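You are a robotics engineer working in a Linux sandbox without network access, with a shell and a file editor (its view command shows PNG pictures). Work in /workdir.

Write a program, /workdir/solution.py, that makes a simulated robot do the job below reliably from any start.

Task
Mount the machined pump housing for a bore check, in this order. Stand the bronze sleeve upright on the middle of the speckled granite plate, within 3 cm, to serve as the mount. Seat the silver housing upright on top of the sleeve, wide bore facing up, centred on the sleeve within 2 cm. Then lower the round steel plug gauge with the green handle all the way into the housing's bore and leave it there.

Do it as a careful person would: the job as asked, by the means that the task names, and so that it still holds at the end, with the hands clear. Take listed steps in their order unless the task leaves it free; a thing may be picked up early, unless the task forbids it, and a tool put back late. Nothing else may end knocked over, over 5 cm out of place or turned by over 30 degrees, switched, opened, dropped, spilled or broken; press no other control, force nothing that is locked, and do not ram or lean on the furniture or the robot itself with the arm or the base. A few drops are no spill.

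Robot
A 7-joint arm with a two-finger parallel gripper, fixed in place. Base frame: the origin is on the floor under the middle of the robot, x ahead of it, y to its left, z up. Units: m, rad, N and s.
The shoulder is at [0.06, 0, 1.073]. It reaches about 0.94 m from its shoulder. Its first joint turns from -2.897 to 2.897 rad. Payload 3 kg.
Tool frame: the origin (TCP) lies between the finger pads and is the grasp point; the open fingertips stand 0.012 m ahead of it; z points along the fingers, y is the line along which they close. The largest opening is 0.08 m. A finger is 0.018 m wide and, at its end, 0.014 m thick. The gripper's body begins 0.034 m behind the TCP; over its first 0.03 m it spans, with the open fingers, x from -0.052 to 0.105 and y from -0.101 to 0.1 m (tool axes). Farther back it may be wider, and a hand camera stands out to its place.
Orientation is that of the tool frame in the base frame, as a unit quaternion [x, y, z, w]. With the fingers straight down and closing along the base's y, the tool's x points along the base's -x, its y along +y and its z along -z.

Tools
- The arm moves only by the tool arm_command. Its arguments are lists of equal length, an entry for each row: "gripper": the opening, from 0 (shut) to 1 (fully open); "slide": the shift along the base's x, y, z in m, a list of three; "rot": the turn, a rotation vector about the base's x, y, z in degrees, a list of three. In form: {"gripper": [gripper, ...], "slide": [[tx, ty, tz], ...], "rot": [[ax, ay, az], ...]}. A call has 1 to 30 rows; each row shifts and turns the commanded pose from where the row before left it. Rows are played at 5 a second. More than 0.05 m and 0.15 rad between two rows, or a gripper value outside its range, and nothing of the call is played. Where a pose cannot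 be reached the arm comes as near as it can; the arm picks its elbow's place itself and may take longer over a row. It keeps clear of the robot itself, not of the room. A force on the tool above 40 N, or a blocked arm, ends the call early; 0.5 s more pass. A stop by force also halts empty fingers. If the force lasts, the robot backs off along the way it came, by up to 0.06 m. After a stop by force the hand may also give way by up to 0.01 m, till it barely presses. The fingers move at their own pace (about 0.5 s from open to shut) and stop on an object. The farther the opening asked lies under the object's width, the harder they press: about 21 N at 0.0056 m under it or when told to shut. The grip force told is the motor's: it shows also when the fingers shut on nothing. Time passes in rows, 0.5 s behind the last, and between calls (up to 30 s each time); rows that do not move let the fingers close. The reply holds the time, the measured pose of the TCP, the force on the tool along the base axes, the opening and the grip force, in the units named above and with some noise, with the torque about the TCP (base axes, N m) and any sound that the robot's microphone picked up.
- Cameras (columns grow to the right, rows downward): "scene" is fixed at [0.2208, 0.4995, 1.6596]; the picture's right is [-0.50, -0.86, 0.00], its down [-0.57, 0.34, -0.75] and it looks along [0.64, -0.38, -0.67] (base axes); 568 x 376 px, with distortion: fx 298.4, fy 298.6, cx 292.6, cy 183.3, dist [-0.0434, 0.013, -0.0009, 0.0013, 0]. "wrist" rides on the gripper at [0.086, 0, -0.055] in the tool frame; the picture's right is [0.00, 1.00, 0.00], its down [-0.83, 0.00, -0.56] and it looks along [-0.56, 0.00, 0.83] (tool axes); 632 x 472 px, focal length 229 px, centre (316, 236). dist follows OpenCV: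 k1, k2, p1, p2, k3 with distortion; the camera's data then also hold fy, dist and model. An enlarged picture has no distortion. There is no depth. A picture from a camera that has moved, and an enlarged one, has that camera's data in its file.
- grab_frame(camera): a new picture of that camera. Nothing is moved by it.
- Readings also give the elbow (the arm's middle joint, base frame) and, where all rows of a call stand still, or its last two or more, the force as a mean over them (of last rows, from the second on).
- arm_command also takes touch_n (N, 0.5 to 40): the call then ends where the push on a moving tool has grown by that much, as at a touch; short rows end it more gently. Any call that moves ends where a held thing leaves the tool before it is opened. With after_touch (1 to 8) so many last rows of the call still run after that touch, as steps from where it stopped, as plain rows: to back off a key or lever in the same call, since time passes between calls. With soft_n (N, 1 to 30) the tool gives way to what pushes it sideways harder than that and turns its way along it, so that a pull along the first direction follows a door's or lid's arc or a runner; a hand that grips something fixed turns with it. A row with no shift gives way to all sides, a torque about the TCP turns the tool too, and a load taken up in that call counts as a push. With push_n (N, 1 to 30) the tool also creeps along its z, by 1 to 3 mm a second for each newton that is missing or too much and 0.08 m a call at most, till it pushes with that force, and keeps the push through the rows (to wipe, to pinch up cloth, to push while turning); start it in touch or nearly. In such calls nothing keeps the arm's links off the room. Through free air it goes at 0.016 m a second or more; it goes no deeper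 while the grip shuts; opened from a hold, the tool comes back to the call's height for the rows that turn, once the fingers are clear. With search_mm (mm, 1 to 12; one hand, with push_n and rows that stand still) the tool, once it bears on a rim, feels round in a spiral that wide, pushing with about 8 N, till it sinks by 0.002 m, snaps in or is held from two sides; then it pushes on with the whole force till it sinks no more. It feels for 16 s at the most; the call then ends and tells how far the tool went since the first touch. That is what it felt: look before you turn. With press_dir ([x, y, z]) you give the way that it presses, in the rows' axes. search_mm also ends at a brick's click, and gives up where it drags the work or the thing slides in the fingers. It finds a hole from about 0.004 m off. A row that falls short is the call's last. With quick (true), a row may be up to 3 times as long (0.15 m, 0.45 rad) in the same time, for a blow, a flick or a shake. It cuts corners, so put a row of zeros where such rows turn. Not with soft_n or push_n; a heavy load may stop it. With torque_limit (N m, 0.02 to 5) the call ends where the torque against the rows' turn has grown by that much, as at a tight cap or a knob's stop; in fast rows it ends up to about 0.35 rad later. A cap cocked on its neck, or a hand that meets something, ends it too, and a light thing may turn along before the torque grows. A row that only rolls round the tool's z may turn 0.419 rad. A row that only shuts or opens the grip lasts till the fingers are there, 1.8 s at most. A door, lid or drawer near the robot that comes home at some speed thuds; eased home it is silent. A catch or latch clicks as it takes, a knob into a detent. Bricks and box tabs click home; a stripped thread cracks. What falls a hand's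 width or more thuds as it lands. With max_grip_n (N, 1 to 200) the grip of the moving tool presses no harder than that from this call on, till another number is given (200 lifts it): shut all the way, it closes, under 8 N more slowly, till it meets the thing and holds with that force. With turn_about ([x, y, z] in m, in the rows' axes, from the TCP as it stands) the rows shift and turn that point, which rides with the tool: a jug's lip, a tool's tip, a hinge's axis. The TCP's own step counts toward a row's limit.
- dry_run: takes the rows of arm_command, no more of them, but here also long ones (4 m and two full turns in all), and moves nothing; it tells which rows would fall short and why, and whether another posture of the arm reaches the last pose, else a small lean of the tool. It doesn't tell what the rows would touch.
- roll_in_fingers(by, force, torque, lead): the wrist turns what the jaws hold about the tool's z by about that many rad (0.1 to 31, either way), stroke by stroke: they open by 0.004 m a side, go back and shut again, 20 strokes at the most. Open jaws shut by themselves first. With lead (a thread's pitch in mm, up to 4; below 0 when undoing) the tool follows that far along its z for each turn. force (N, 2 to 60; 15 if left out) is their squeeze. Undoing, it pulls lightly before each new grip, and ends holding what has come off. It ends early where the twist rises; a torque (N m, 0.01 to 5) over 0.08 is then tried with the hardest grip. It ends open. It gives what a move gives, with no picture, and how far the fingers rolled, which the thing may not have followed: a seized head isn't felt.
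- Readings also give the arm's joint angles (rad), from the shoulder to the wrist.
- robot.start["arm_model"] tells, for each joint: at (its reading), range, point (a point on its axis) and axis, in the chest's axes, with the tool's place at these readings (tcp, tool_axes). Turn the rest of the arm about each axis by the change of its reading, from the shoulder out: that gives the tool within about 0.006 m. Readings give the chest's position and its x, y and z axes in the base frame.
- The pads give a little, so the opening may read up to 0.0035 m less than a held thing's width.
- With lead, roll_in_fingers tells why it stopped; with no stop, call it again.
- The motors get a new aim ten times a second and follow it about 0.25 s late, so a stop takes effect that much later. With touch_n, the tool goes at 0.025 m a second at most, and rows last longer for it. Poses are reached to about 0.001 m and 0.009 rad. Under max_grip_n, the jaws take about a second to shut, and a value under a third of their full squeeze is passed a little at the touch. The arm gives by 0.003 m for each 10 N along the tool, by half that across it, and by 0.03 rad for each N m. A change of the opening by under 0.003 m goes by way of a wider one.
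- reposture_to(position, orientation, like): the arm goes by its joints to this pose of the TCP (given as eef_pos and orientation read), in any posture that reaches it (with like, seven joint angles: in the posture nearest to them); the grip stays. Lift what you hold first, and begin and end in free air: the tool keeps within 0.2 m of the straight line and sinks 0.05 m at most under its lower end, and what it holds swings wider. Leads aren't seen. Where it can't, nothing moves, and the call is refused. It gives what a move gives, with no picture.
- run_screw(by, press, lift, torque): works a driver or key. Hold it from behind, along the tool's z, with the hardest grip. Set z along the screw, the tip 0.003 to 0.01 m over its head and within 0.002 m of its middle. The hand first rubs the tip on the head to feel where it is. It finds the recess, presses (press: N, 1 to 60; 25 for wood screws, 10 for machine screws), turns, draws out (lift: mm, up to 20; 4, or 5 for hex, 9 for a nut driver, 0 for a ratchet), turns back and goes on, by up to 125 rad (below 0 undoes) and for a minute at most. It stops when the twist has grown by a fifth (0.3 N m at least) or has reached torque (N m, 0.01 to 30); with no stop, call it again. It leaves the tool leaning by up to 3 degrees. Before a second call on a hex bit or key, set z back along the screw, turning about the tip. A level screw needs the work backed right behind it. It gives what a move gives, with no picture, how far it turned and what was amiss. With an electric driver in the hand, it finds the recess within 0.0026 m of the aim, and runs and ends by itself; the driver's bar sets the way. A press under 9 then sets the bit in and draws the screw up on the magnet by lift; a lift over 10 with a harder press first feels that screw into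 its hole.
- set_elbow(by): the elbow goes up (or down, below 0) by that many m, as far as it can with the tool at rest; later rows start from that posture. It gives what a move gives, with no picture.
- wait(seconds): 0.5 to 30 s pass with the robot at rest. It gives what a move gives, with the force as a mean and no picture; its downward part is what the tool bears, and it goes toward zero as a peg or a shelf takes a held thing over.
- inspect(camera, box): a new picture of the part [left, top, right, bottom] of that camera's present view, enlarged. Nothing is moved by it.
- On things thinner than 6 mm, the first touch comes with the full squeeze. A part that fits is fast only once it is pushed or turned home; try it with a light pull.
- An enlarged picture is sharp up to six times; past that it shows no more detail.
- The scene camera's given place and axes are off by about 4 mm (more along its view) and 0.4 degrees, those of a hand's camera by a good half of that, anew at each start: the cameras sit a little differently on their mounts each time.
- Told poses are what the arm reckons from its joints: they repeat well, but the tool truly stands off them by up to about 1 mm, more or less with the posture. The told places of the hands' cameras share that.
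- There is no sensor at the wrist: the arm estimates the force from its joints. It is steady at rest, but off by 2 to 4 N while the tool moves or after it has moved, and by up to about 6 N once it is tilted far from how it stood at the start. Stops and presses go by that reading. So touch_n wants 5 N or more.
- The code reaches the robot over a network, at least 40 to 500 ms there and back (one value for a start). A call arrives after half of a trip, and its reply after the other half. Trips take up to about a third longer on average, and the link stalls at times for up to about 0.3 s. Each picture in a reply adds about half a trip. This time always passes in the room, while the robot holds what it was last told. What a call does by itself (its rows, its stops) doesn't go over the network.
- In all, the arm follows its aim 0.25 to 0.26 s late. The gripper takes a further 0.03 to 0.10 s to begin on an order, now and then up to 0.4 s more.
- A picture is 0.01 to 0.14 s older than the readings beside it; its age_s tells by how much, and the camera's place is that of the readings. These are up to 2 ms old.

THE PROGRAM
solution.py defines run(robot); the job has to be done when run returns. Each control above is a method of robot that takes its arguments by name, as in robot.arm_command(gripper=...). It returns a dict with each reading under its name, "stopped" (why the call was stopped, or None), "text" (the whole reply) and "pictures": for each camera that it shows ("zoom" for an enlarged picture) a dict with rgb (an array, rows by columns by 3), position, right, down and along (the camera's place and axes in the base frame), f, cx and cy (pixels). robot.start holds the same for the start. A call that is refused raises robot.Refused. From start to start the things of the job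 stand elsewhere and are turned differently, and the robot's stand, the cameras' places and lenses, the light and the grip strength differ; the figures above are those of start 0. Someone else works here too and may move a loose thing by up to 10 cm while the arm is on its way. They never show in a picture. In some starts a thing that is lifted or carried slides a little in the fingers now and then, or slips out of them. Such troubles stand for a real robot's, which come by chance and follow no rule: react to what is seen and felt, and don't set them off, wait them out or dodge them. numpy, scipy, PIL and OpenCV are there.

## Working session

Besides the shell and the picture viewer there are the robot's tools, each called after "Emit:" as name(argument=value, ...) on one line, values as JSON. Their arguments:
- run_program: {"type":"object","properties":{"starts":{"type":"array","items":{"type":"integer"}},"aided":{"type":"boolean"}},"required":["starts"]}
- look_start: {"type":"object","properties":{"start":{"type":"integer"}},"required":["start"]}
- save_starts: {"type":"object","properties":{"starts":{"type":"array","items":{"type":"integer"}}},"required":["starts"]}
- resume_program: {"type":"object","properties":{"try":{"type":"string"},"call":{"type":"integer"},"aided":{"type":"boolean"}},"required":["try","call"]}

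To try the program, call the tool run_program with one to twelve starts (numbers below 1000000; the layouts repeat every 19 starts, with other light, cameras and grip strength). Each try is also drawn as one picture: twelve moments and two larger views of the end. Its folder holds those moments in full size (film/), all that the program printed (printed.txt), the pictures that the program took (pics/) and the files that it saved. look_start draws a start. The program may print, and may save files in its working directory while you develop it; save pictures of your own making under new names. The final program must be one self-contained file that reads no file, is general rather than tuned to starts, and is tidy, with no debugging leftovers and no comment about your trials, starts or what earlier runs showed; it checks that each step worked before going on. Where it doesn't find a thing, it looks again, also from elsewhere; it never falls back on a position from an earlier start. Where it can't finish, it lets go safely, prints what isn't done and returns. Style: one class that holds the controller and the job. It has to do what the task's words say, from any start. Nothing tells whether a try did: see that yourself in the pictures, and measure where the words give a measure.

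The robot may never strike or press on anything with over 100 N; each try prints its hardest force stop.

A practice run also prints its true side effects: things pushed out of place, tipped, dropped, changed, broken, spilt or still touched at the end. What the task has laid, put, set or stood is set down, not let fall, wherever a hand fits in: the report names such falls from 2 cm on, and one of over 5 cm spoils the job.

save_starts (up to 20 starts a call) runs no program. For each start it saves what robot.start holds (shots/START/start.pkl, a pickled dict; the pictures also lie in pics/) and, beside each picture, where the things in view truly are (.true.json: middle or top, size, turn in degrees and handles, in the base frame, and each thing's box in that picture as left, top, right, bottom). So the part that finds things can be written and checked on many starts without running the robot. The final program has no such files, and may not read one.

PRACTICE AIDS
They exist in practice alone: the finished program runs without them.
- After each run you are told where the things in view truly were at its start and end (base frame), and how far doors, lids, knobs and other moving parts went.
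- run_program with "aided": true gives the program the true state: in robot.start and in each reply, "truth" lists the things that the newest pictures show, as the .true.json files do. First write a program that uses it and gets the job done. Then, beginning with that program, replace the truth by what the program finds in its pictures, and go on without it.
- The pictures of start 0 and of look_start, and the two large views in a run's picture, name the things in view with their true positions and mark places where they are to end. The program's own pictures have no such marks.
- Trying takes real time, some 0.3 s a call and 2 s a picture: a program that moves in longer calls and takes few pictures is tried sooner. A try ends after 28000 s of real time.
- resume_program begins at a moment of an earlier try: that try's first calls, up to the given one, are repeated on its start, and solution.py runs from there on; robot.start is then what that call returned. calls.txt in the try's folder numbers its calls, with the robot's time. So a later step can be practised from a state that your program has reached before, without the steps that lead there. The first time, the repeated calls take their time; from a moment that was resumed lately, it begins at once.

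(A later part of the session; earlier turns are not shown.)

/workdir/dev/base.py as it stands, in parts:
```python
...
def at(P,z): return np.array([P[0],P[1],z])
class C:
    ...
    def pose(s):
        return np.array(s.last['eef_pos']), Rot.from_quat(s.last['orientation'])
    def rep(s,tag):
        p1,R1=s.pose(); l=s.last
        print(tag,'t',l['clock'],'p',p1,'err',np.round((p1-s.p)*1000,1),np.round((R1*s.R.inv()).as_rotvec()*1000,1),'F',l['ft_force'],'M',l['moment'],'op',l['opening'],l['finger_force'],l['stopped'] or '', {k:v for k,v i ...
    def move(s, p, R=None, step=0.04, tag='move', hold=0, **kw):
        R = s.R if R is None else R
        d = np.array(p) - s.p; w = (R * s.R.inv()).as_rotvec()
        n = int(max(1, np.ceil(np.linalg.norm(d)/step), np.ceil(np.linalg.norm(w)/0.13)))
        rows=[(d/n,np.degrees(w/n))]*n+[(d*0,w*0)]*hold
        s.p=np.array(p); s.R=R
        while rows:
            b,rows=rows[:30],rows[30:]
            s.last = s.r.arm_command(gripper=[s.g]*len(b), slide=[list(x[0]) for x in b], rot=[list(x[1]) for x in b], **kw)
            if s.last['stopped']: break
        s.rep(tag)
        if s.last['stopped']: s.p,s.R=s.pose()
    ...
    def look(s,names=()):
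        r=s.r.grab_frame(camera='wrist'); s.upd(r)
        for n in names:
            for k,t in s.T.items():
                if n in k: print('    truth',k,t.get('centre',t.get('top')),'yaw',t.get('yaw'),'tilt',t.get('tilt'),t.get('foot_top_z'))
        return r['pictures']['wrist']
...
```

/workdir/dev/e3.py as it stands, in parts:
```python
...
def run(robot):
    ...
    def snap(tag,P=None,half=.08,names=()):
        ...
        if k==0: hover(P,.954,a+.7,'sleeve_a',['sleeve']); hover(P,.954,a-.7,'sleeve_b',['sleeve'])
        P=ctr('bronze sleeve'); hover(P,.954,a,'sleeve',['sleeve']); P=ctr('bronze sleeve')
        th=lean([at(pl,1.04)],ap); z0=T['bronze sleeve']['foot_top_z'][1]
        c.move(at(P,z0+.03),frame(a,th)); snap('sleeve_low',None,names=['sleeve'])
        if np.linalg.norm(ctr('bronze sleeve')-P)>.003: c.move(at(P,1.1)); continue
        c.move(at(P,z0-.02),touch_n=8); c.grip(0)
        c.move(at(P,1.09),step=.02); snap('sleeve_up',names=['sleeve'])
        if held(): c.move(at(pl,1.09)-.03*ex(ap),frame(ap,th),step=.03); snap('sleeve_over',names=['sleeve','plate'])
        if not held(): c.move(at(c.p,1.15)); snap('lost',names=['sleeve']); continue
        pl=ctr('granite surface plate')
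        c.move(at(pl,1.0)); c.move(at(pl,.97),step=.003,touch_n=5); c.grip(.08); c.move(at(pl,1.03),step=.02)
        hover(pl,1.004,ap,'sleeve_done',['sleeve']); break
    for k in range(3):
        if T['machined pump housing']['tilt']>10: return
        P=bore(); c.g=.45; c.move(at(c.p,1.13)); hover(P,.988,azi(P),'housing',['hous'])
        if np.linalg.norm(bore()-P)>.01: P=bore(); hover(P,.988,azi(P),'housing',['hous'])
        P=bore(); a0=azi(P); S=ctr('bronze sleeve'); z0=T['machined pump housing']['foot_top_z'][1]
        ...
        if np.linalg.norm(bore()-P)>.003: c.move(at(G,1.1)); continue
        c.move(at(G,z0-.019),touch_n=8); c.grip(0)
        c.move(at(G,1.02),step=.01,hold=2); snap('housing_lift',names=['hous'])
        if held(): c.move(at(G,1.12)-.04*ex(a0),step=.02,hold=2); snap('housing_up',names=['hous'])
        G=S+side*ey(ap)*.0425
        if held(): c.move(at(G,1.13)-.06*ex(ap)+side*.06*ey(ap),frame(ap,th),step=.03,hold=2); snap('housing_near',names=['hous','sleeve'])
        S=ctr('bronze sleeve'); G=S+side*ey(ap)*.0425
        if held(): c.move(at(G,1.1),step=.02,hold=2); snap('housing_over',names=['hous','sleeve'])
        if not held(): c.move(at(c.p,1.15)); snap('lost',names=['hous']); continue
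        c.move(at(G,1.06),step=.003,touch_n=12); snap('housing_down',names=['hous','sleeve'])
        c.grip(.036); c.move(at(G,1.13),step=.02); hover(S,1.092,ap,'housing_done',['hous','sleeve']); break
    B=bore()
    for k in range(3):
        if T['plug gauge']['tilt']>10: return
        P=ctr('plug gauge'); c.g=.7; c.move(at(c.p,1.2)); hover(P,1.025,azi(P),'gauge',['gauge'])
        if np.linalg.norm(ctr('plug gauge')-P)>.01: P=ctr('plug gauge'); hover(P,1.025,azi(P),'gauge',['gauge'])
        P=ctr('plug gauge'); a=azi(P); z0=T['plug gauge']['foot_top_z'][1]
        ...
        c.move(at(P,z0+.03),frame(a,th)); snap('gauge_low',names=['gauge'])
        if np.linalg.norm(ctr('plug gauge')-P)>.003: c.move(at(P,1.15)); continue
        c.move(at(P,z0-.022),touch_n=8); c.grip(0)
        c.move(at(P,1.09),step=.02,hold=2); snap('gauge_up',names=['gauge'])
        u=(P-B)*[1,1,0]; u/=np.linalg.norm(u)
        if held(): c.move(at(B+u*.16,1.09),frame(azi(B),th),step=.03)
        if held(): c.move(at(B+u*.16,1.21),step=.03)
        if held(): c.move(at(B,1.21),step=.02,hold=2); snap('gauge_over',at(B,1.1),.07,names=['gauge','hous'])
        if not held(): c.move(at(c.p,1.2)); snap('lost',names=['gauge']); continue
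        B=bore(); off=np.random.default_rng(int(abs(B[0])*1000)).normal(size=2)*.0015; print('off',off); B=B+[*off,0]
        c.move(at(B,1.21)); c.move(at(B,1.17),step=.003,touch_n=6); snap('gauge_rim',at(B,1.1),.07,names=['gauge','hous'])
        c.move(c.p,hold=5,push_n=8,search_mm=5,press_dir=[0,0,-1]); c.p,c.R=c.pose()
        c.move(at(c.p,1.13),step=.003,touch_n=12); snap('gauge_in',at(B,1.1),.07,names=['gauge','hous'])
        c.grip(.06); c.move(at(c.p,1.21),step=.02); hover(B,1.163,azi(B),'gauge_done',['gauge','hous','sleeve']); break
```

```bash
cd /workdir/runs; sed -n '/^grip 45/,/gauge_over plug/p' 009_start14/printed.txt | grep -v "^  " | sed -E "s/\{'stopped in.*//; s/the commanded pose.*//" | cut -c1-230
```

```text
grip 45 6.12020334630503 -1.0 14.0
move t 35.4 p [0.5202 0.6816 1.0187] err [-0.3  0.6  0.7] [ 0.2  2.2 -2.9] F [0.4, -0.1, 0.8] M [-0.29, 0.02, 0.22] op 0.0357 0.0  
move t 38.1 p [0.5211 0.6809 0.9687] err [ 0.6 -0.1 -0.3] [-1.4  1.5 -5.9] F [-0.1, -0.4, 2.2] M [-0.19, 0.1, 0.39] op 0.0357 0.0  
grip t 39.5 p [0.5207 0.681  0.9689] err [ 0.2 -0.  -0.1] [-1.4  1.5 -5.9] F [-0.9, 0.5, 2.7] M [-0.39, 0.32, 0.32] op 0.0119 22.0  {'mean force': [-0.58, 0.14, 1.95]}
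move t 41.6 p [0.5214 0.6815 1.0194] err [ 0.9  0.5 -0.6] [-6.5 -2.  -3.7] F [-1.2, 0.5, -9.9] M [-0.4, -0.47, 0.26] op 0.0126 21.9  {'mean force': [-1.1, 0.57, -9.56]}
move t 44.0 p [0.501  0.6473 1.1199] err [ 1.2  0.5 -0.1] [-5.4 -3.7 -3.9] F [-1.5, 0.8, -8.0] M [-0.49, -0.48, 0.06] op 0.0126 22.2  {'mean force': [-1.25, 0.77, -8.44]}
move t 48.9 p [0.7347 0.1586 1.1295] err [ 1.3  1.1 -0.5] [-2.  -1.   0.2] F [-1.1, -0.5, -9.0] M [-0.49, -0.28, 0.16] op 0.0122 22.1  {'mean force': [-0.74, -0.6, -8.74]}
move t 51.0 p [0.7676 0.2367 1.0996] err [ 0.8  1.2 -0.4] [-2.  -1.   0.2] F [-0.9, 0.6, -7.4] M [-0.61, -0.17, 0.18] op 0.0122 21.8  {'mean force': [-0.79, 0.63, -7.48]}
move t 53.2 p [0.7681 0.2364 1.0876] err [ 1.3  0.9 27.6] [1.5 1.7 0.7] F [-1.1, 1.0, -5.8] M [-0.36, 0.07, 0.19] op 0.0122 22.0 stopped in row 8: the force on the tool changed by as much as was asked; 
grip t 55.0 p [0.7682 0.2364 1.0876] err [0.1 0.  0. ] [0. 0. 0.] F [-1.1, 0.4, 0.5] M [-0.16, 0.01, 0.17] op 0.036 0.1  {'mean force': [-1.47, 0.32, -0.53]}
move t 56.1 p [0.7667 0.2358 1.1305] err [-0.1  0.3  0.5] [0. 0. 0.] F [-0.7, 2.2, 1.6] M [-0.41, -0.02, 0.1] op 0.036 0.1  
move t 57.1 p [0.7506 0.275  1.2017] err [-0.4  0.  -0.3] [-6.  -6.1  0.6] F [0.3, -0.3, 0.5] M [-0.04, 0.09, 0.18] op 0.036 0.0  
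move t 58.7 p [0.7504 0.2752 1.2   ] err [-0.6  0.2  0. ] [-6.  -6.1  0.6] F [-0.2, -0.4, 0.9] M [-0.01, 0.15, 0.1] op 0.0561 0.0  
move t 61.7 p [0.3448 0.6239 1.1352] err [-0.2 -0.1  0.2] [-1.2 -5.5 -1.8] F [0.3, -0.1, 2.3] M [-0.18, 0.01, 0.14] op 0.0561 0.0  
move t 63.1 p [0.3447 0.6234 1.0556] err [-0.3 -0.6  0.6] [-2.4 -7.5 -5.1] F [1.6, 1.4, 2.3] M [-0.37, 0.3, 0.24] op 0.0561 0.0  
move t 65.9 p [0.3444 0.6241 1.0026] err [-0.6  0.1 -0.4] [-5.  -6.9 -6.8] F [0.4, -0.6, 2.9] M [0.04, 0.08, 0.47] op 0.0561 0.1  
grip t 67.3 p [0.3447 0.6238 1.0026] err [-0.3 -0.2 -0.4] [-2.1 -5.3  0.7] F [-0.7, 1.8, 3.1] M [0.03, 0.28, 0.36] op 0.0204 21.9  {'mean force': [-0.17, 0.77, 2.88]}
move t 69.6 p [0.3443 0.6236 1.0904] err [-0.7 -0.4  0.4] [ 0.9 -5.7 -0.8] F [0.3, 0.8, 1.4] M [-0.18, 0.1, 0.02] op 0.0 17.3 stopped in row 7: the held thing left the tool; 
move t 70.9 p [0.3443 0.623  1.2   ] err [ 0.  -0.6  0. ] [0. 0. 0.] F [0.5, 1.7, 1.2] M [-0.45, 0.08, 0.09] op 0.0 17.2  
move t 72.2 p [0.3443 0.623  1.2   ] err [ 0.  -0.6  0. ] [0. 0. 0.] F [0.6, 1.4, 1.0] M [-0.4, 0.17, 0.16] op 0.0554 0.0  {'mean force': [0.63, 1.59, 1.19]}
move t 73.2 p [0.3491 0.6217 1.1366] err [ 0.1 -0.3  1.6] [4.4 0.5 0.2] F [0.2, -0.4, 3.8] M [-0.07, 0.14, 0.13] op 0.0554 0.1  
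move t 74.7 p [0.3488 0.6229 1.0555] err [-0.2  0.9  0.5] [-0.4  2.   1.7] F [-0.9, -0.1, 1.8] M [-0.23, -0.07, 0.18] op 0.0554 0.2  
move t 77.5 p [0.3493 0.6219 1.0027] err [ 0.3 -0.1 -0.3] [-0.4  2.   1.7] F [-1.5, 0.5, 2.6] M [-0.24, -0.18, 0.38] op 0.0554 0.1  
grip t 78.9 p [0.3494 0.622  1.003 ] err [0.4 0.  0. ] [-0.4  2.   1.7] F [-0.2, 1.2, 2.1] M [-0.33, -0.01, 0.35] op 0.0204 22.0  {'mean force': [-0.99, 0.87, 2.17]}
move t 81.0 p [0.3486 0.6215 1.0901] err [-0.4 -0.5  0.1] [-0.4  2.   1.7] F [1.1, 1.3, 0.9] M [-0.2, 0.2, 0.1] op 0.0 13.9 stopped in row 7: the held thing left the tool; 
move t 82.3 p [0.3489 0.6216 1.1999] err [ 0.3  0.1 -0.1] [-4.4 -0.6 -0.2] F [-0.7, 0.9, 0.7] M [-0.22, 0.09, 0.01] op 0.0 13.6  
move t 83.7 p [0.3488 0.6216 1.2   ] err [0.2 0.1 0. ] [0. 0. 0.] F [-0.5, 1.2, 1.2] M [-0.23, 0.01, 0.16] op 0.0558 0.1  {'mean force': [-0.5, 1.17, 1.3]}
move t 84.8 p [0.3586 0.6142 1.1343] err [ 0.6  0.2 -0.7] [ 1.7  1.1 -4.5] F [-1.0, 0.0, 0.8] M [-0.24, -0.16, 0.18] op 0.0558 0.0  
move t 86.4 p [0.3581 0.6139 1.0554] err [ 0.1 -0.1  0.4] [-0.9 -0.4 -1.4] F [0.6, 1.2, -0.3] M [-0.21, 0.06, 0.21] op 0.0558 0.0  
move t 89.2 p [0.3586 0.6143 1.0021] err [ 0.6  0.3 -0.9] [-0.9 -0.4 -1.4] F [0.9, 0.1, 1.8] M [-0.2, 0.12, 0.32] op 0.0558 0.1  
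grip t 90.6 p [0.3586 0.6141 1.0022] err [ 0.6  0.1 -0.8] [ 0.7  0.7 -1.2] F [1.3, 1.0, 1.3] M [0.04, 0.12, 0.32] op 0.0204 22.1  {'mean force': [0.82, 0.49, 1.73]}
move t 92.6 p [0.3586 0.6143 1.0892] err [ 0.6  0.3 -0.8] [-0.4  2.4 -1. ] F [0.0, -1.1, -8.8] M [-0.18, -0.1, 0.17] op 0.0204 22.4  {'mean force': [-0.43, -0.61, -9.0]}
move t 95.9 p [0.6381 0.3763 1.089 ] err [ 0.8  0.5 -1. ] [-0.4  2.6  1.3] F [-0.1, 0.6, -7.2] M [-0.15, 0.26, -0.12] op 0.0204 22.5  
move t 97.3 p [0.6384 0.3764 1.2083] err [ 1.1  0.6 -1.7] [-2.9  3.9  3.4] F [-0.5, 0.9, -8.7] M [-0.2, 0.03, 0.27] op 0.0204 22.0  
move t 99.9 p [0.7596 0.2724 1.2088] err [ 0.6  0.4 -1.2] [-2.5  2.   3.4] F [-2.0, 0.7, -7.0] M [-0.16, -0.17, 0.07] op 0.0204 22.0  {'mean force': [-1.82, 0.61, -6.99]}
```

```bash
cd /workdir && python3 - <<'EOF'
import re
s=open('dev/base.py').read()
a=s.index("        print(tag,'t'"); b=s.index("    def move(")
s=s[:a]+"""        print(tag,'p',p1,'e',np.round((p1-s.p)*1000,1),np.round((R1*s.R.inv()).as_rotvec()*1000),'F',l['ft_force'],'M',l['moment'],l['opening'],(l['stopped'] or '')[:50])
"""+s[b:]
open('dev/base.py','w').write(s)
EOF
grep -n -E " (84.8|86.2) s" runs/009_start3/calls.txt;  grep -n -E " (120.5|122.2) s" runs/009_start14/calls.txt
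cat > dev/e2.py <<'EOF'
def run(robot):
    c = C(robot); T=c.T; c.g=0
    c.look(['gauge'])
    for amp in (0.6,1.2):
        ph=np.arange(0,17)*2*np.pi/8
        A=amp*np.minimum(1,np.minimum(np.arange(17),16-np.arange(17))/2)
        w=np.stack([A*np.cos(ph),A*np.sin(ph),0*ph],1)
        d=np.diff(w,axis=0)
        c.last=robot.arm_command(gripper=[0]*16,slide=[[0,0,0]]*16,rot=d.tolist(),turn_about=[0,0,-.098],push_n=5,press_dir=[0,0,-1])
        c.rep('rock'); c.p,c.R=c.pose(); c.look(['gauge','machined'])
EOF
cat dev/base.py dev/e2.py > solution.py
```

```text
71:71 84.8 s arm_command
72:72 86.2 s arm_command
95:95 120.5 s arm_command
96:96 122.2 s arm_command
```

Emit:
resume_program(try="009_start3", call=72, aided=true)

```text
start 3: the program ran to its end; ended at 95 s after 5 calls; force stops 0; side effects: bore gauge is still touched; picture: runs/010_start3/film.png
truly, at the start (base frame, m): bronze sleeve middle [0.249, 0.356, 0.927], turned -179.0 degrees; granite surface plate middle [0.629, 0.12, 0.925], turned -51.0 degrees; machined pump housing middle [0.59, 0.477, 0.944], turned 8.0 degrees; plug gauge middle [0.43, 0.389, 0.962], turned -73.0 degrees; No 2 housing's bore top [0.588, 0.479, 0.934], turned 32.0 degrees; blotted card middle [0.141, 0.566, 0.9], its own corners [[0.07, 0.584, 0.9], [0.159, 0.494, 0.9], [0.213, 0.548, 0.9], [0.123, 0.637, 0.9]], 100% lying open
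truly, at the end (base frame, m): bronze sleeve middle [0.63, 0.121, 0.977], turned 131.0 degrees; granite surface plate middle [0.629, 0.12, 0.925], turned -51.0 degrees; machined pump housing middle [0.631, 0.119, 1.048], turned -33.0 degrees; plug gauge middle [0.631, 0.121, 1.144], turned -100.0 degrees; No 2 housing's bore top [0.631, 0.122, 1.038], turned -9.0 degrees
    truth plug gauge [0.632, 0.121, 1.149] yaw -100.0 tilt 1 [1.085, 1.212]
rock p [0.6309 0.1205 1.1878] e [-0.7  0.1 -1. ] [ 0. -4.  2.] F [0.5, 1.1, -4.4] M [-0.18, -0.06, -0.1] 0.0204 
    truth plug gauge [0.631, 0.121, 1.148] yaw -100.0 tilt 1 [1.085, 1.211]
    truth machined pump housing [0.63, 0.119, 1.048] yaw -33.0 tilt 0 [1.004, 1.092]
rock p [0.6312 0.1202 1.1842] e [ 0.3 -0.3 -3.6] [-0.  0. -4.] F [-0.7, 2.3, -5.2] M [-0.23, 0.14, -0.06] 0.0204 
    truth plug gauge [0.631, 0.121, 1.144] yaw -100.0 tilt 1 [1.081, 1.207]
    truth machined pump housing [0.631, 0.119, 1.048] yaw -33.0 tilt 0 [1.004, 1.093]
```

Emit:
resume_program(try="009_start14", call=96, aided=true)

```text
start 14: the program ran to its end; ended at 130 s after 5 calls; force stops 0; side effects: bore gauge is still touched; picture: runs/011_start14/film.png
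truly, at the start (base frame, m): bronze sleeve middle [0.461, 0.28, 0.927], turned 19.0 degrees; granite surface plate middle [0.75, 0.276, 0.925], turned -26.0 degrees; machined pump housing middle [0.48, 0.697, 0.944], turned -70.0 degrees; plug gauge middle [0.345, 0.624, 0.962], turned -132.0 degrees; No 2 housing's bore top [0.482, 0.699, 0.934], turned -46.0 degrees; blotted card middle [0.212, 0.636, 0.9], its own corners [[0.14, 0.654, 0.9], [0.23, 0.565, 0.9], [0.284, 0.618, 0.9], [0.194, 0.708, 0.9]], 100% lying open; parts scale tare button middle [0.103, 0.704, 0.919], slid to -0.0 (shut 0.0, open 0.002)
truly, at the end (base frame, m): bronze sleeve middle [0.751, 0.275, 0.977], turned 6.0 degrees; granite surface plate middle [0.75, 0.276, 0.925], turned -26.0 degrees; machined pump housing middle [0.756, 0.271, 1.048], turned -113.0 degrees; plug gauge middle [0.759, 0.271, 1.141], turned 179.0 degrees; No 2 housing's bore top [0.759, 0.271, 1.038], turned -89.0 degrees
truly, parts that move: parts scale tare button slides from 0 (shut) to 2 (open) mm: -0 at the start, -0 to -0 on the way, -0 at the end
    truth plug gauge [0.759, 0.271, 1.147] yaw 179.0 tilt 0 [1.084, 1.21]
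rock p [0.7593 0.2721 1.1816] e [ 0.7  0.5 -4.9] [ 1. -4.  2.] F [1.2, -1.2, -9.4] M [-0.3, 0.0, 0.16] 0.0204 
    truth plug gauge [0.759, 0.271, 1.142] yaw 179.0 tilt 0 [1.079, 1.204]
    truth machined pump housing [0.756, 0.271, 1.048] yaw -113.0 tilt 0 [1.004, 1.092]
rock p [0.7592 0.272  1.1811] e [-0.1 -0.1 -0.5] [ 3. -1. -8.] F [0.9, -0.1, -6.3] M [-0.15, 0.22, 0.29] 0.0204 
    truth plug gauge [0.759, 0.271, 1.141] yaw 179.0 tilt 0 [1.078, 1.204]
    truth machined pump housing [0.756, 0.271, 1.048] yaw -113.0 tilt 0 [1.004, 1.092]
```

```bash
cd /workdir && cat > dev/e2.py <<'EOF'
def run(robot):
    c = C(robot); T=c.T; c.g=0
    for k in range(3):
        c.move(c.p,hold=5,push_n=10,search_mm=2,press_dir=[0,0,-1]); c.p,c.R=c.pose(); c.look(['gauge'])
EOF
cat dev/base.py dev/e2.py > solution.py
```

```text
(no output)
```

Emit:
resume_program(try="009_start3", call=72, aided=true)

```text
start 3: the program ran to its end; ended at 132 s after 6 calls; force stops 0; side effects: bore gauge is still touched; picture: runs/012_start3/film.png
truly, at the start (base frame, m): bronze sleeve middle [0.249, 0.356, 0.927], turned -179.0 degrees; granite surface plate middle [0.629, 0.12, 0.925], turned -51.0 degrees; machined pump housing middle [0.59, 0.477, 0.944], turned 8.0 degrees; plug gauge middle [0.43, 0.389, 0.962], turned -73.0 degrees; No 2 housing's bore top [0.588, 0.479, 0.934], turned 32.0 degrees; blotted card middle [0.141, 0.566, 0.9], its own corners [[0.07, 0.584, 0.9], [0.159, 0.494, 0.9], [0.213, 0.548, 0.9], [0.123, 0.637, 0.9]], 100% lying open
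truly, at the end (base frame, m): bronze sleeve middle [0.63, 0.121, 0.977], turned 130.0 degrees; granite surface plate middle [0.629, 0.12, 0.925], turned -51.0 degrees; machined pump housing middle [0.631, 0.121, 1.048], turned -36.0 degrees; plug gauge middle [0.632, 0.125, 1.103], turned -102.0 degrees; No 2 housing's bore top [0.631, 0.124, 1.038], turned -12.0 degrees
move p [0.6306 0.1223 1.1425] e [ -1.    1.9 -46.3] [-12.  -5. -14.] F [1.5, 0.2, -5.1] M [0.13, 0.11, -0.01] 0.0204 stopped in row 6: it sank and bears again, or is h
    truth plug gauge [0.631, 0.122, 1.103] yaw -101.0 tilt 0 [1.04, 1.165]
move p [0.6317 0.1233 1.1424] e [ 1.1  1.  -0.1] [-2.  2.  4.] F [-3.4, -0.4, 1.3] M [-0.04, 0.19, 0.09] 0.0204 
    truth plug gauge [0.632, 0.123, 1.103] yaw -101.0 tilt 0 [1.04, 1.165]
move p [0.6315 0.1248 1.1424] e [-0.2  1.5  0. ] [ -6.  -3. -18.] F [-2.1, -4.0, -0.6] M [-0.16, 0.24, -0.12] 0.0204 
    truth plug gauge [0.632, 0.125, 1.103] yaw -102.0 tilt 0 [1.04, 1.165]
```

Emit:
resume_program(try="009_start14", call=96, aided=true)

```text
start 14: the program ran to its end; ended at 162 s after 6 calls; force stops 0; side effects: bore gauge is still touched; picture: runs/013_start14/film.png
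truly, at the start (base frame, m): bronze sleeve middle [0.461, 0.28, 0.927], turned 19.0 degrees; granite surface plate middle [0.75, 0.276, 0.925], turned -26.0 degrees; machined pump housing middle [0.48, 0.697, 0.944], turned -70.0 degrees; plug gauge middle [0.345, 0.624, 0.962], turned -132.0 degrees; No 2 housing's bore top [0.482, 0.699, 0.934], turned -46.0 degrees; blotted card middle [0.212, 0.636, 0.9], its own corners [[0.14, 0.654, 0.9], [0.23, 0.565, 0.9], [0.284, 0.618, 0.9], [0.194, 0.708, 0.9]], 100% lying open; parts scale tare button middle [0.103, 0.704, 0.919], slid to -0.0 (shut 0.0, open 0.002)
truly, at the end (base frame, m): bronze sleeve middle [0.751, 0.275, 0.977], turned 7.0 degrees; granite surface plate middle [0.75, 0.276, 0.925], turned -26.0 degrees; machined pump housing middle [0.758, 0.274, 1.048], turned -112.0 degrees; plug gauge middle [0.761, 0.274, 1.103], turned 178.0 degrees; No 2 housing's bore top [0.761, 0.274, 1.038], turned -88.0 degrees
truly, parts that move: parts scale tare button slides from 0 (shut) to 2 (open) mm: -0 at the start, -0 to -0 on the way, -0 at the end
move p [0.7593 0.2715 1.1423] e [  0.7  -0.1 -44.2] [ 2. -6. -4.] F [0.7, 1.0, -4.3] M [-0.14, 0.15, 0.11] 0.0204 stopped in row 6: it sank and bears again, or is h
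    truth plug gauge [0.759, 0.271, 1.103] yaw 179.0 tilt 0 [1.04, 1.165]
move p [0.7605 0.2733 1.1422] e [ 1.2  1.8 -0.1] [  5.  -3. -16.] F [-2.6, 2.6, -0.1] M [-0.26, -0.05, 0.11] 0.0204 
    truth plug gauge [0.761, 0.273, 1.103] yaw 178.0 tilt 0 [1.04, 1.165]
move p [0.7614 0.2746 1.1422] e [0.9 1.3 0. ] [-0.  2.  0.] F [-3.4, -0.1, -1.9] M [0.04, -0.03, 0.25] 0.0204 
    truth plug gauge [0.761, 0.274, 1.103] yaw 178.0 tilt 0 [1.04, 1.165]
```

```bash
cd /workdir && python3 - <<'EOF'
s=open('dev/e3.py').read()
s=s.replace("""        c.move(c.p,hold=5,push_n=8,search_mm=5,press_dir=[0,0,-1]); c.p,c.R=c.pose()
        c.move(at(c.p,1.13),step=.003,touch_n=12); snap""","""        for j in range(5):
            c.move(c.p,hold=5,push_n=10,search_mm=5 if c.p[2]>1.191 else 2,press_dir=[0,0,-1]); c.p,c.R=c.pose()
            say('search',round(c.p[2],4),end=';')
            if c.p[2]<1.146: break
        snap""")
s=s.replace("def run(robot):","""import builtins
say=builtins.print
LOG=open('log.txt','w')
def print(*a): say(*a,file=LOG,flush=True)
def run(robot):""")
s=s.replace("snap('lost',names=['gauge']); continue","snap('lost',names=['gauge']); say('lost gauge',c.p,T['plug gauge']['tilt']); continue")
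s=s.replace("snap('lost',names=['hous']); continue","snap('lost',names=['hous']); say('lost housing',c.p,T['machined pump housing']['tilt']); continue")
s=s.replace("snap('lost',names=['sleeve']); continue","snap('lost',names=['sleeve']); say('lost sleeve',c.p,T['bronze sleeve']['tilt']); continue")
open('dev/e3.py','w').write(s)
EOF
cat dev/base.py dev/e3.py > solution.py
```

```text
(no output)
```

Emit:
run_program(starts=[4,5,6,7,8,9,10,13,15,16,17,18], aided=true)

```text
start 4: the program ran to its end; ended at 96 s after 79 calls; force stops 0; side effects: none; picture: runs/014_start4/film.png
truly, at the start (base frame, m): bronze sleeve middle [0.409, 0.289, 0.927], turned -132.0 degrees; granite surface plate middle [0.734, 0.344, 0.925], turned 33.0 degrees; machined pump housing middle [0.5, 0.582, 0.944], turned 114.0 degrees; plug gauge middle [0.282, 0.467, 0.962], turned -117.0 degrees; No 2 housing's bore top [0.498, 0.58, 0.934], turned 138.0 degrees; blotted card middle [0.177, 0.601, 0.9], its own corners [[0.105, 0.619, 0.9], [0.195, 0.529, 0.9], [0.248, 0.583, 0.9], [0.159, 0.673, 0.9]], 100% lying open
truly, at the end (base frame, m): bronze sleeve middle [0.734, 0.345, 0.977], turned -145.0 degrees; granite surface plate middle [0.734, 0.344, 0.925], turned 33.0 degrees; machined pump housing middle [0.736, 0.347, 1.048], turned 72.0 degrees; plug gauge middle [0.733, 0.347, 1.102], turned -174.0 degrees; No 2 housing's bore top [0.733, 0.347, 1.038], turned 96.0 degrees
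truly, parts that move: parts scale tare button slides from 0 (shut) to 2 (open) mm: -0 at the start, -0 to -0 on the way, -0 at the end
search 1.187;search 1.143;

start 5: the program ran to its end; ended at 156 s after 110 calls; force stops 0; side effects: none; picture: runs/014_start5/film.png
truly, at the start (base frame, m): bronze sleeve middle [0.421, 0.47, 0.927], turned 125.0 degrees; granite surface plate middle [0.631, 0.266, 0.925], turned 152.0 degrees; machined pump housing middle [0.576, 0.543, 0.944], turned 149.0 degrees; plug gauge middle [0.455, 0.725, 0.962], turned 136.0 degrees; blotted card middle [0.212, 0.636, 0.9], its own corners [[0.14, 0.654, 0.9], [0.23, 0.565, 0.9], [0.284, 0.618, 0.9], [0.194, 0.708, 0.9]], 100% lying open; parts scale tare button middle [0.129, 0.775, 0.919], slid to -0.0 (shut 0.0, open 0.002)
truly, at the end (base frame, m): bronze sleeve middle [0.631, 0.266, 0.977], turned 98.0 degrees; granite surface plate middle [0.631, 0.266, 0.925], turned 152.0 degrees; machined pump housing middle [0.632, 0.267, 1.048], turned 150.0 degrees; plug gauge middle [0.632, 0.265, 1.102], turned 92.0 degrees; No 2 housing's bore top [0.632, 0.265, 1.038], turned 174.0 degrees
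truly, parts that move: parts scale tare button slides from 0 (shut) to 2 (open) mm: -0 at the start, -0 to -0 on the way, -0 at the end
lost housing [0.5926 0.502  1.15  ] 0
lost gauge [0.5743 0.413  1.0911] 0
search 1.1419;

start 6: the program ran to its end; ended at 93 s after 78 calls; force stops 0; side effects: none; picture: runs/014_start6/film.png
truly, at the start (base frame, m): bronze sleeve middle [0.364, 0.342, 0.927], turned 168.0 degrees; granite surface plate middle [0.723, 0.272, 0.925], turned 146.0 degrees; machined pump housing middle [0.467, 0.521, 0.944], turned -6.0 degrees; plug gauge middle [0.26, 0.465, 0.962], turned -26.0 degrees; No 2 housing's bore top [0.466, 0.524, 0.934], turned 18.0 degrees; parts scale tare button middle [0.083, 0.684, 0.919], slid to -0.0 (shut 0.0, open 0.002); blotted card middle [0.177, 0.601, 0.9], its own corners [[0.105, 0.619, 0.9], [0.195, 0.529, 0.9], [0.248, 0.583, 0.9], [0.159, 0.673, 0.9]], 100% lying open
truly, at the end (base frame, m): bronze sleeve middle [0.723, 0.272, 0.977], turned 142.0 degrees; granite surface plate middle [0.723, 0.272, 0.925], turned 146.0 degrees; machined pump housing middle [0.723, 0.272, 1.048], turned -31.0 degrees; plug gauge middle [0.723, 0.275, 1.102], turned -90.0 degrees; No 2 housing's bore top [0.723, 0.275, 1.038], turned -7.0 degrees
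truly, parts that move: parts scale tare button slides from 0 (shut) to 2 (open) mm: -0 at the start, -0 to -0 on the way, -0 at the end
search 1.1429;

start 7: the program ran to its end; ended at 114 s after 79 calls; force stops 0; side effects: none; picture: runs/014_start7/film.png
truly, at the start (base frame, m): bronze sleeve middle [0.324, 0.468, 0.927], turned -172.0 degrees; granite surface plate middle [0.716, 0.346, 0.925], turned -22.0 degrees; machined pump housing middle [0.495, 0.657, 0.944], turned -165.0 degrees; plug gauge middle [0.28, 0.603, 0.962], turned 33.0 degrees; No 2 housing's bore top [0.496, 0.655, 0.934], turned -141.0 degrees; blotted card middle [0.141, 0.636, 0.9], its own corners [[0.07, 0.654, 0.9], [0.159, 0.565, 0.9], [0.213, 0.618, 0.9], [0.123, 0.708, 0.9]], 100% lying open
truly, at the end (base frame, m): bronze sleeve middle [0.717, 0.347, 0.977], turned 153.0 degrees; granite surface plate middle [0.716, 0.346, 0.925], turned -22.0 degrees; machined pump housing middle [0.718, 0.348, 1.048], turned 162.0 degrees; plug gauge middle [0.718, 0.346, 1.102], turned 5.0 degrees; No 2 housing's bore top [0.718, 0.346, 1.038], turned -174.0 degrees
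truly, parts that move: parts scale tare button slides from 0 (shut) to 2 (open) mm: -0 at the start, -0 to -0 on the way, -0 at the end
search 1.1716;search 1.1439;

start 8: the program ran to its end; ended at 121 s after 85 calls; force stops 0; side effects: none; picture: runs/014_start8/film.png
truly, at the start (base frame, m): bronze sleeve middle [0.354, 0.255, 0.927], turned -166.0 degrees; granite surface plate middle [0.632, 0.388, 0.925], turned 60.0 degrees; machined pump housing middle [0.395, 0.613, 0.944], turned 162.0 degrees; plug gauge middle [0.196, 0.414, 0.962], turned 75.0 degrees; No 2 housing's bore top [0.395, 0.61, 0.934], turned -174.0 degrees; blotted card middle [0.141, 0.566, 0.9], its own corners [[0.07, 0.584, 0.9], [0.159, 0.494, 0.9], [0.213, 0.548, 0.9], [0.123, 0.637, 0.9]], 100% lying open; parts scale tare button middle [0.037, 0.638, 0.919], slid to -0.0 (shut 0.0, open 0.002); inspection card middle [0.295, 0.72, 0.901], turned -135.0 degrees; parts scale middle [0.059, 0.738, 0.909], turned -45.0 degrees
truly, at the end (base frame, m): bronze sleeve middle [0.632, 0.387, 0.977], turned -172.0 degrees; granite surface plate middle [0.632, 0.388, 0.925], turned 60.0 degrees; machined pump housing middle [0.632, 0.388, 1.048], turned 161.0 degrees; plug gauge middle [0.633, 0.386, 1.102], turned 57.0 degrees; No 2 housing's bore top [0.632, 0.386, 1.038], turned -175.0 degrees
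truly, parts that move: parts scale tare button slides from 0 (shut) to 2 (open) mm: -0 at the start, -0 to -0 on the way, -0 at the end
search 1.1431;

start 9: the program ran to its end; ended at 111 s after 79 calls; force stops 0; side effects: none; picture: runs/014_start9/film.png
truly, at the start (base frame, m): bronze sleeve middle [0.463, 0.39, 0.927], turned -158.0 degrees; granite surface plate middle [0.61, 0.185, 0.925], turned 127.0 degrees; machined pump housing middle [0.524, 0.534, 0.944], turned -60.0 degrees; plug gauge middle [0.3, 0.547, 0.962], turned 177.0 degrees; No 2 housing's bore top [0.526, 0.536, 0.934], turned -36.0 degrees
truly, at the end (base frame, m): bronze sleeve middle [0.61, 0.185, 0.977], turned 177.0 degrees; granite surface plate middle [0.61, 0.185, 0.925], turned 126.0 degrees; machined pump housing middle [0.608, 0.185, 1.048], turned -117.0 degrees; plug gauge middle [0.611, 0.184, 1.102], turned 130.0 degrees; No 2 housing's bore top [0.611, 0.184, 1.038], turned -93.0 degrees
truly, parts that move: parts scale tare button slides from 0 (shut) to 2 (open) mm: -0 at the start, -0 to -0 on the way, -0 at the end
search 1.1863;search 1.1426;

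start 10: the program ran to its end; ended at 117 s after 78 calls; force stops 0; side effects: none; picture: runs/014_start10/film.png
truly, at the start (base frame, m): bronze sleeve middle [0.638, 0.41, 0.927], turned -93.0 degrees; granite surface plate middle [0.716, 0.165, 0.925], turned 155.0 degrees; machined pump housing middle [0.527, 0.648, 0.944], turned 166.0 degrees; plug gauge middle [0.463, 0.359, 0.962], turned -32.0 degrees; No 2 housing's bore top [0.528, 0.645, 0.934], turned -170.0 degrees
truly, at the end (base frame, m): bronze sleeve middle [0.716, 0.166, 0.977], turned -115.0 degrees; granite surface plate middle [0.716, 0.165, 0.925], turned 155.0 degrees; machined pump housing middle [0.716, 0.169, 1.048], turned 151.0 degrees; plug gauge middle [0.716, 0.166, 1.102], turned -54.0 degrees; No 2 housing's bore top [0.716, 0.166, 1.038], turned 175.0 degrees
search 1.143;

start 13: the program ran to its end; ended at 113 s after 78 calls; force stops 0; side effects: none; picture: runs/014_start13/film.png
truly, at the start (base frame, m): bronze sleeve middle [0.324, 0.581, 0.927], turned -102.0 degrees; granite surface plate middle [0.724, 0.264, 0.925], turned -72.0 degrees; machined pump housing middle [0.451, 0.443, 0.944], turned 141.0 degrees; plug gauge middle [0.373, 0.73, 0.962], turned 150.0 degrees; blotted card middle [0.212, 0.636, 0.9], its own corners [[0.14, 0.654, 0.9], [0.23, 0.565, 0.9], [0.284, 0.618, 0.9], [0.194, 0.708, 0.9]], 100% lying open
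truly, at the end (base frame, m): bronze sleeve middle [0.724, 0.265, 0.977], turned -146.0 degrees; granite surface plate middle [0.724, 0.264, 0.925], turned -72.0 degrees; machined pump housing middle [0.726, 0.266, 1.048], turned 147.0 degrees; plug gauge middle [0.726, 0.263, 1.102], turned 89.0 degrees; No 2 housing's bore top [0.726, 0.263, 1.038], turned 171.0 degrees
truly, parts that move: parts scale tare button slides from 0 (shut) to 2 (open) mm: -0 at the start, -0 to -0 on the way, -0 at the end
search 1.1433;

start 15: the program ran to its end; ended at 106 s after 93 calls; force stops 0; side effects: none; picture: runs/014_start15/film.png
truly, at the start (base frame, m): bronze sleeve middle [0.391, 0.346, 0.927], turned -130.0 degrees; granite surface plate middle [0.721, 0.264, 0.925], turned -163.0 degrees; machined pump housing middle [0.379, 0.666, 0.944], turned 162.0 degrees; plug gauge middle [0.32, 0.472, 0.962], turned 25.0 degrees
truly, at the end (base frame, m): bronze sleeve middle [0.721, 0.264, 0.977], turned -154.0 degrees; granite surface plate middle [0.721, 0.264, 0.925], turned -163.0 degrees; machined pump housing middle [0.513, 0.584, 0.944], turned 152.0 degrees; plug gauge middle [0.511, 0.58, 1.045], turned 42.0 degrees
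truly, parts that move: parts scale tare button slides from 0 (shut) to 2 (open) mm: -0 at the start, -0 to -0 on the way, -0 at the end
lost housing [0.3861 0.5923 1.15  ] 0
lost housing [0.3983 0.6231 1.15  ] 0
lost housing [0.3983 0.6231 1.15  ] 0
search 1.0896;

start 16: the program ran to its end; ended at 169 s after 114 calls; force stops 4, the hardest at 44 N; side effects: none; picture: runs/014_start16/film.png
truly, at the start (base frame, m): bronze sleeve middle [0.134, 0.462, 0.927], turned -49.0 degrees; granite surface plate middle [0.493, 0.435, 0.925], turned -46.0 degrees; machined pump housing middle [0.448, 0.701, 0.944], turned 54.0 degrees; plug gauge middle [0.153, 0.728, 0.962], turned -18.0 degrees; No 2 housing's bore top [0.445, 0.701, 0.934], turned 78.0 degrees; blotted card middle [0.106, 0.601, 0.9], its own corners [[0.034, 0.619, 0.9], [0.124, 0.529, 0.9], [0.178, 0.583, 0.9], [0.088, 0.673, 0.9]], 100% lying open; parts scale tare button middle [-0.002, 0.764, 0.919], slid to -0.0 (shut 0.0, open 0.002)
truly, at the end (base frame, m): granite surface plate middle [0.493, 0.435, 0.925], turned -46.0 degrees; machined pump housing middle [0.448, 0.701, 0.944], turned 54.0 degrees; plug gauge middle [0.447, 0.696, 1.046], turned -51.0 degrees
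truly, parts that move: parts scale tare button slides from 0 (shut) to 2 (open) mm: -0 at the start, -0 to -0 on the way, -0 at the end
lost sleeve [0.134 0.462 1.15 ] 0
lost housing [0.403  0.6944 1.15  ] 0
lost housing [0.403  0.6944 1.15  ] 0
lost housing [0.403  0.6944 1.15  ] 0
lost gauge [0.153 0.728 1.2  ] 0
search 1.0876;

start 17: the program ran to its end; ended at 124 s after 86 calls; force stops 0; side effects: none; picture: runs/014_start17/film.png
truly, at the start (base frame, m): bronze sleeve middle [0.554, 0.406, 0.927], turned 67.0 degrees; granite surface plate middle [0.747, 0.233, 0.925], turned -52.0 degrees; machined pump housing middle [0.605, 0.555, 0.944], turned -32.0 degrees; plug gauge middle [0.436, 0.45, 0.962], turned -1.0 degrees; No 2 housing's bore top [0.606, 0.558, 0.934], turned -8.0 degrees
truly, at the end (base frame, m): bronze sleeve middle [0.748, 0.233, 0.977], turned 47.0 degrees; granite surface plate middle [0.747, 0.233, 0.925], turned -52.0 degrees; machined pump housing middle [0.747, 0.231, 1.048], turned -38.0 degrees; plug gauge middle [0.748, 0.234, 1.102], turned -48.0 degrees; No 2 housing's bore top [0.748, 0.234, 1.038], turned -14.0 degrees
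search 1.1895;search 1.1432;

start 18: the program ran to its end; ended at 88 s after 78 calls; force stops 0; side effects: none; picture: runs/014_start18/film.png
truly, at the start (base frame, m): bronze sleeve middle [0.447, 0.29, 0.927], turned -163.0 degrees; granite surface plate middle [0.718, 0.341, 0.925], turned -159.0 degrees; machined pump housing middle [0.548, 0.583, 0.944], turned -11.0 degrees; plug gauge middle [0.36, 0.542, 0.962], turned 33.0 degrees; No 2 housing's bore top [0.547, 0.585, 0.934], turned 13.0 degrees; blotted card middle [0.177, 0.601, 0.9], its own corners [[0.105, 0.619, 0.9], [0.195, 0.529, 0.9], [0.249, 0.583, 0.9], [0.159, 0.673, 0.9]], 100% lying open
truly, at the end (base frame, m): bronze sleeve middle [0.719, 0.341, 0.977], turned -172.0 degrees; granite surface plate middle [0.718, 0.341, 0.925], turned -159.0 degrees; machined pump housing middle [0.718, 0.34, 1.048], turned -28.0 degrees; plug gauge middle [0.718, 0.343, 1.102], turned 5.0 degrees; No 2 housing's bore top [0.718, 0.343, 1.038], turned -4.0 degrees
truly, parts that move: parts scale tare button slides from 0 (shut) to 2 (open) mm: -0 at the start, -0 to -0 on the way, -0 at the end
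search 1.1432;
```

```bash
cd /workdir/runs; echo == 16; head -n 22 014_start16/log.txt | cut -c1-190; echo == 15;  sed -n '/^grip [0-9]/,/gauge plug/p' 014_start15/log.txt | grep -E "^ +(housing|lost)|left|^grip" | grep -v -E "bore|sleeve" | cut -c1-170; echo == 5; grep -E "^ +(housing|lost|gauge)|left" 014_start5/log.txt| grep -v -E "bore|sleeve" | cut -c1-150 | head -n 22
```

```text
== 16
move p [-0.1357  0.4475  1.26  ] e [ -3.6   7.6 -50. ] [  -3.   -1. -681.] F [0.4, -0.8, -0.3] M [0.09, 0.13, -0.08] 0.0799 
move p [0.2542 0.4886 1.2594] e [ -5.2   8.4 -50.6] [   3.   -1. -680.] F [1.2, -0.3, -0.7] M [0.03, 0.17, 0.07] 0.0799 
move p [0.1283 0.4695 1.014 ] e [ -5.7   7.5 -50. ] [  -2.   -4. -681.] F [0.7, -0.7, 0.7] M [0.06, 0.11, 0.0] 0.0799 
     sleeve_a bronze sleeve [0.134, 0.462, 0.927] yaw -49.0 tilt 0 [0.9, 0.954]
move p [0.129  0.4699 1.0135] e [ -5.    7.9 -50.5] [  -4.   -1. -678.] F [1.6, -1.2, -0.5] M [0.12, 0.17, -0.02] 0.0799 
     sleeve_b bronze sleeve [0.134, 0.462, 0.927] yaw -49.0 tilt 0 [0.9, 0.954]
move p [0.1291 0.4691 1.0134] e [ -4.9   7.1 -50.6] [  -2.   -1. -680.] F [0.4, -1.0, -0.5] M [0.09, 0.1, -0.08] 0.0799 
     sleeve bronze sleeve [0.134, 0.462, 0.927] yaw -49.0 tilt 0 [0.9, 0.954]
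move p [0.1297 0.4694 0.9661] e [ -4.3   7.4 -17.9] [  -2.   -4. -680.] F [1.5, -0.2, 1.7] M [-0.05, 0.1, 0.03] 0.0799 stopped in row 3: the force on the tool passed its
     sleeve_low bronze sleeve [0.133, 0.461, 0.927] yaw -49.0 tilt 0 [0.9, 0.954]
move p [0.1296 0.4693 0.9659] e [-4.4  7.3 31.9] [-5. -4. -0.] F [0.9, -0.3, -0.7] M [0.04, 0.18, 0.03] 0.0799 stopped in row 1: the force on the tool changed by
grip p [0.1297 0.4696 0.9664] e [0.1 0.3 0.5] [ 1.  9. -2.] F [0.7, 0.1, -0.1] M [-0.01, 0.12, 0.05] 0.0 
move p [0.1339 0.4622 1.0901] e [-0.1  0.2  0.1] [ 1.  9. -2.] F [0.2, 0.5, -1.4] M [-0.04, 0.01, -0.11] 0.0 
     sleeve_up bronze sleeve [0.15, 0.442, 0.927] yaw -49.0 tilt 0 [0.9, 0.954]
move p [0.1345 0.4621 1.1504] e [0.5 0.1 0.4] [ 1.  9. -2.] F [0.5, 1.2, -0.2] M [-0.05, -0.06, -0.08] 0.0 
     lost bronze sleeve [0.15, 0.442, 0.927] yaw -49.0 tilt 0 [0.9, 0.954]
move p [0.15   0.4423 1.0639] e [ 0.   0.3 -0.1] [-4. 12. -2.] F [1.7, 0.2, -0.8] M [-0.06, 0.14, -0.08] 0.0799 
     sleeve bronze sleeve [0.15, 0.442, 0.927] yaw -49.0 tilt 0 [0.9, 0.954]
move p [0.1503 0.4429 0.9841] e [0.3 0.9 0.1] [-4. 12. -5.] F [1.1, -1.2, 0.1] M [0.18, 0.09, 0.08] 0.0799 
     sleeve_low bronze sleeve [0.15, 0.442, 0.927] yaw -49.0 tilt 0 [0.9, 0.954]
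move p [0.15   0.4425 0.9341] e [0.  0.5 0.1] [-4. 12. -5.] F [1.1, -0.2, -0.4] M [0.18, 0.17, 0.09] 0.0799 
grip p [0.1501 0.4422 0.9338] e [ 0.1  0.2 -0.2] [-4. 12.  1.] F [0.8, 0.2, 0.3] M [0.06, 0.11, 0.0] 0.0739 
== 15
grip 145 -27.305638321356398 -1.0 0.0
     housing_low machined pump housing [0.379, 0.666, 0.944] yaw 162.0 tilt 0 [0.9, 0.988]
grip p [0.404  0.6286 0.9693] e [-0.6 -0.5  0.3] [-2. -1.  2.] F [-0.2, -1.2, 2.3] M [0.03, 0.25, -0.07] 0.0114 
     housing_lift machined pump housing [0.379, 0.664, 0.995] yaw 164.0 tilt 0 [0.95, 1.039]
move p [0.3861 0.5923 1.1208] e [-1.1 -0.7  0.8] [-2. -7. -0.] F [-1.3, -0.4, 0.6] M [-0.08, -0.14, 0.06] 0.0 stopped in row 8: the held thing left the tool; th
     housing_up machined pump housing [0.513, 0.584, 0.944] yaw 152.0 tilt 0 [0.9, 0.988]
     lost machined pump housing [0.513, 0.584, 0.944] yaw 152.0 tilt 0 [0.9, 0.988]
     housing machined pump housing [0.513, 0.584, 0.944] yaw 152.0 tilt 0 [0.9, 0.988]
grip 145 -37.237944951824446 -1.0 0.0
     housing_low machined pump housing [0.513, 0.584, 0.944] yaw 152.0 tilt 0 [0.9, 0.988]
grip p [0.3983 0.623  0.9693] e [ 0.  -0.1  0.3] [-0.  2. -1.] F [-1.1, 0.0, -0.1] M [-0.2, -0.07, -0.04] 0.0 
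     housing_lift machined pump housing [0.513, 0.584, 0.944] yaw 152.0 tilt 0 [0.9, 0.988]
     lost machined pump housing [0.513, 0.584, 0.944] yaw 152.0 tilt 0 [0.9, 0.988]
     housing machined pump housing [0.513, 0.584, 0.944] yaw 152.0 tilt 0 [0.9, 0.988]
grip 145 -37.237944951824446 -1.0 0.0
     housing_low machined pump housing [0.513, 0.584, 0.944] yaw 152.0 tilt 0 [0.9, 0.988]
grip p [0.3984 0.6229 0.9688] e [ 0.1 -0.2 -0.2] [ 1.  2. -1.] F [-0.5, -0.6, 1.5] M [0.0, 0.01, 0.05] 0.0 
     housing_lift machined pump housing [0.513, 0.584, 0.944] yaw 152.0 tilt 0 [0.9, 0.988]
     lost machined pump housing [0.513, 0.584, 0.944] yaw 152.0 tilt 0 [0.9, 0.988]
== 5
     housing machined pump housing [0.576, 0.543, 0.944] yaw 149.0 tilt 0 [0.9, 0.988]
     housing_low machined pump housing [0.576, 0.543, 0.944] yaw 149.0 tilt 0 [0.9, 0.988]
move p [0.5926 0.502  1.0201] e [0.3 0.8 0.1] [-2. -2. -2.] F [1.9, -0.4, 1.1] M [-0.07, 0.09, -0.19] 0.0 stopped in row 8: the held thing left the to
     housing_lift machined pump housing [0.577, 0.54, 0.944] yaw 148.0 tilt 0 [0.9, 0.988]
     lost machined pump housing [0.577, 0.54, 0.944] yaw 148.0 tilt 0 [0.9, 0.988]
     housing machined pump housing [0.577, 0.54, 0.944] yaw 148.0 tilt 0 [0.9, 0.988]
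     housing_low machined pump housing [0.511, 0.58, 0.944] yaw 151.0 tilt 0 [0.9, 0.988]
     housing machined pump housing [0.511, 0.58, 0.944] yaw 151.0 tilt 0 [0.9, 0.988]
     housing_low machined pump housing [0.511, 0.58, 0.944] yaw 151.0 tilt 0 [0.9, 0.988]
     housing_lift machined pump housing [0.512, 0.579, 0.995] yaw 151.0 tilt 0 [0.951, 1.039]
     housing_up machined pump housing [0.487, 0.547, 1.094] yaw 151.0 tilt 0 [1.05, 1.139]
     housing_near machined pump housing [0.603, 0.188, 1.105] yaw 150.0 tilt 1 [1.06, 1.15]
     housing_over machined pump housing [0.632, 0.267, 1.075] yaw 150.0 tilt 1 [1.03, 1.119]
     housing_down machined pump housing [0.632, 0.267, 1.048] yaw 150.0 tilt 0 [1.004, 1.092]
     housing_done machined pump housing [0.632, 0.267, 1.048] yaw 150.0 tilt 0 [1.004, 1.092]
     gauge plug gauge [0.455, 0.725, 0.962] yaw 136.0 tilt 0 [0.9, 1.025]
     gauge_low plug gauge [0.455, 0.725, 0.962] yaw 136.0 tilt 0 [0.9, 1.025]
     gauge_up plug gauge [0.454, 0.725, 1.049] yaw 136.0 tilt 0 [0.987, 1.112]
move p [0.5743 0.413  1.0911] e [  -0.4   -0.4 -108.9] [-3. -6.  3.] F [0.3, 0.0, 0.9] M [-0.09, 0.0, 0.02] 0.0 stopped in row 1: the held thing left 
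     lost plug gauge [0.549, 0.484, 0.962] yaw 102.0 tilt 0 [0.9, 1.025]
     gauge plug gauge [0.549, 0.484, 0.962] yaw 102.0 tilt 0 [0.9, 1.025]
     gauge_low plug gauge [0.549, 0.484, 0.962] yaw 102.0 tilt 0 [0.9, 1.025]
```

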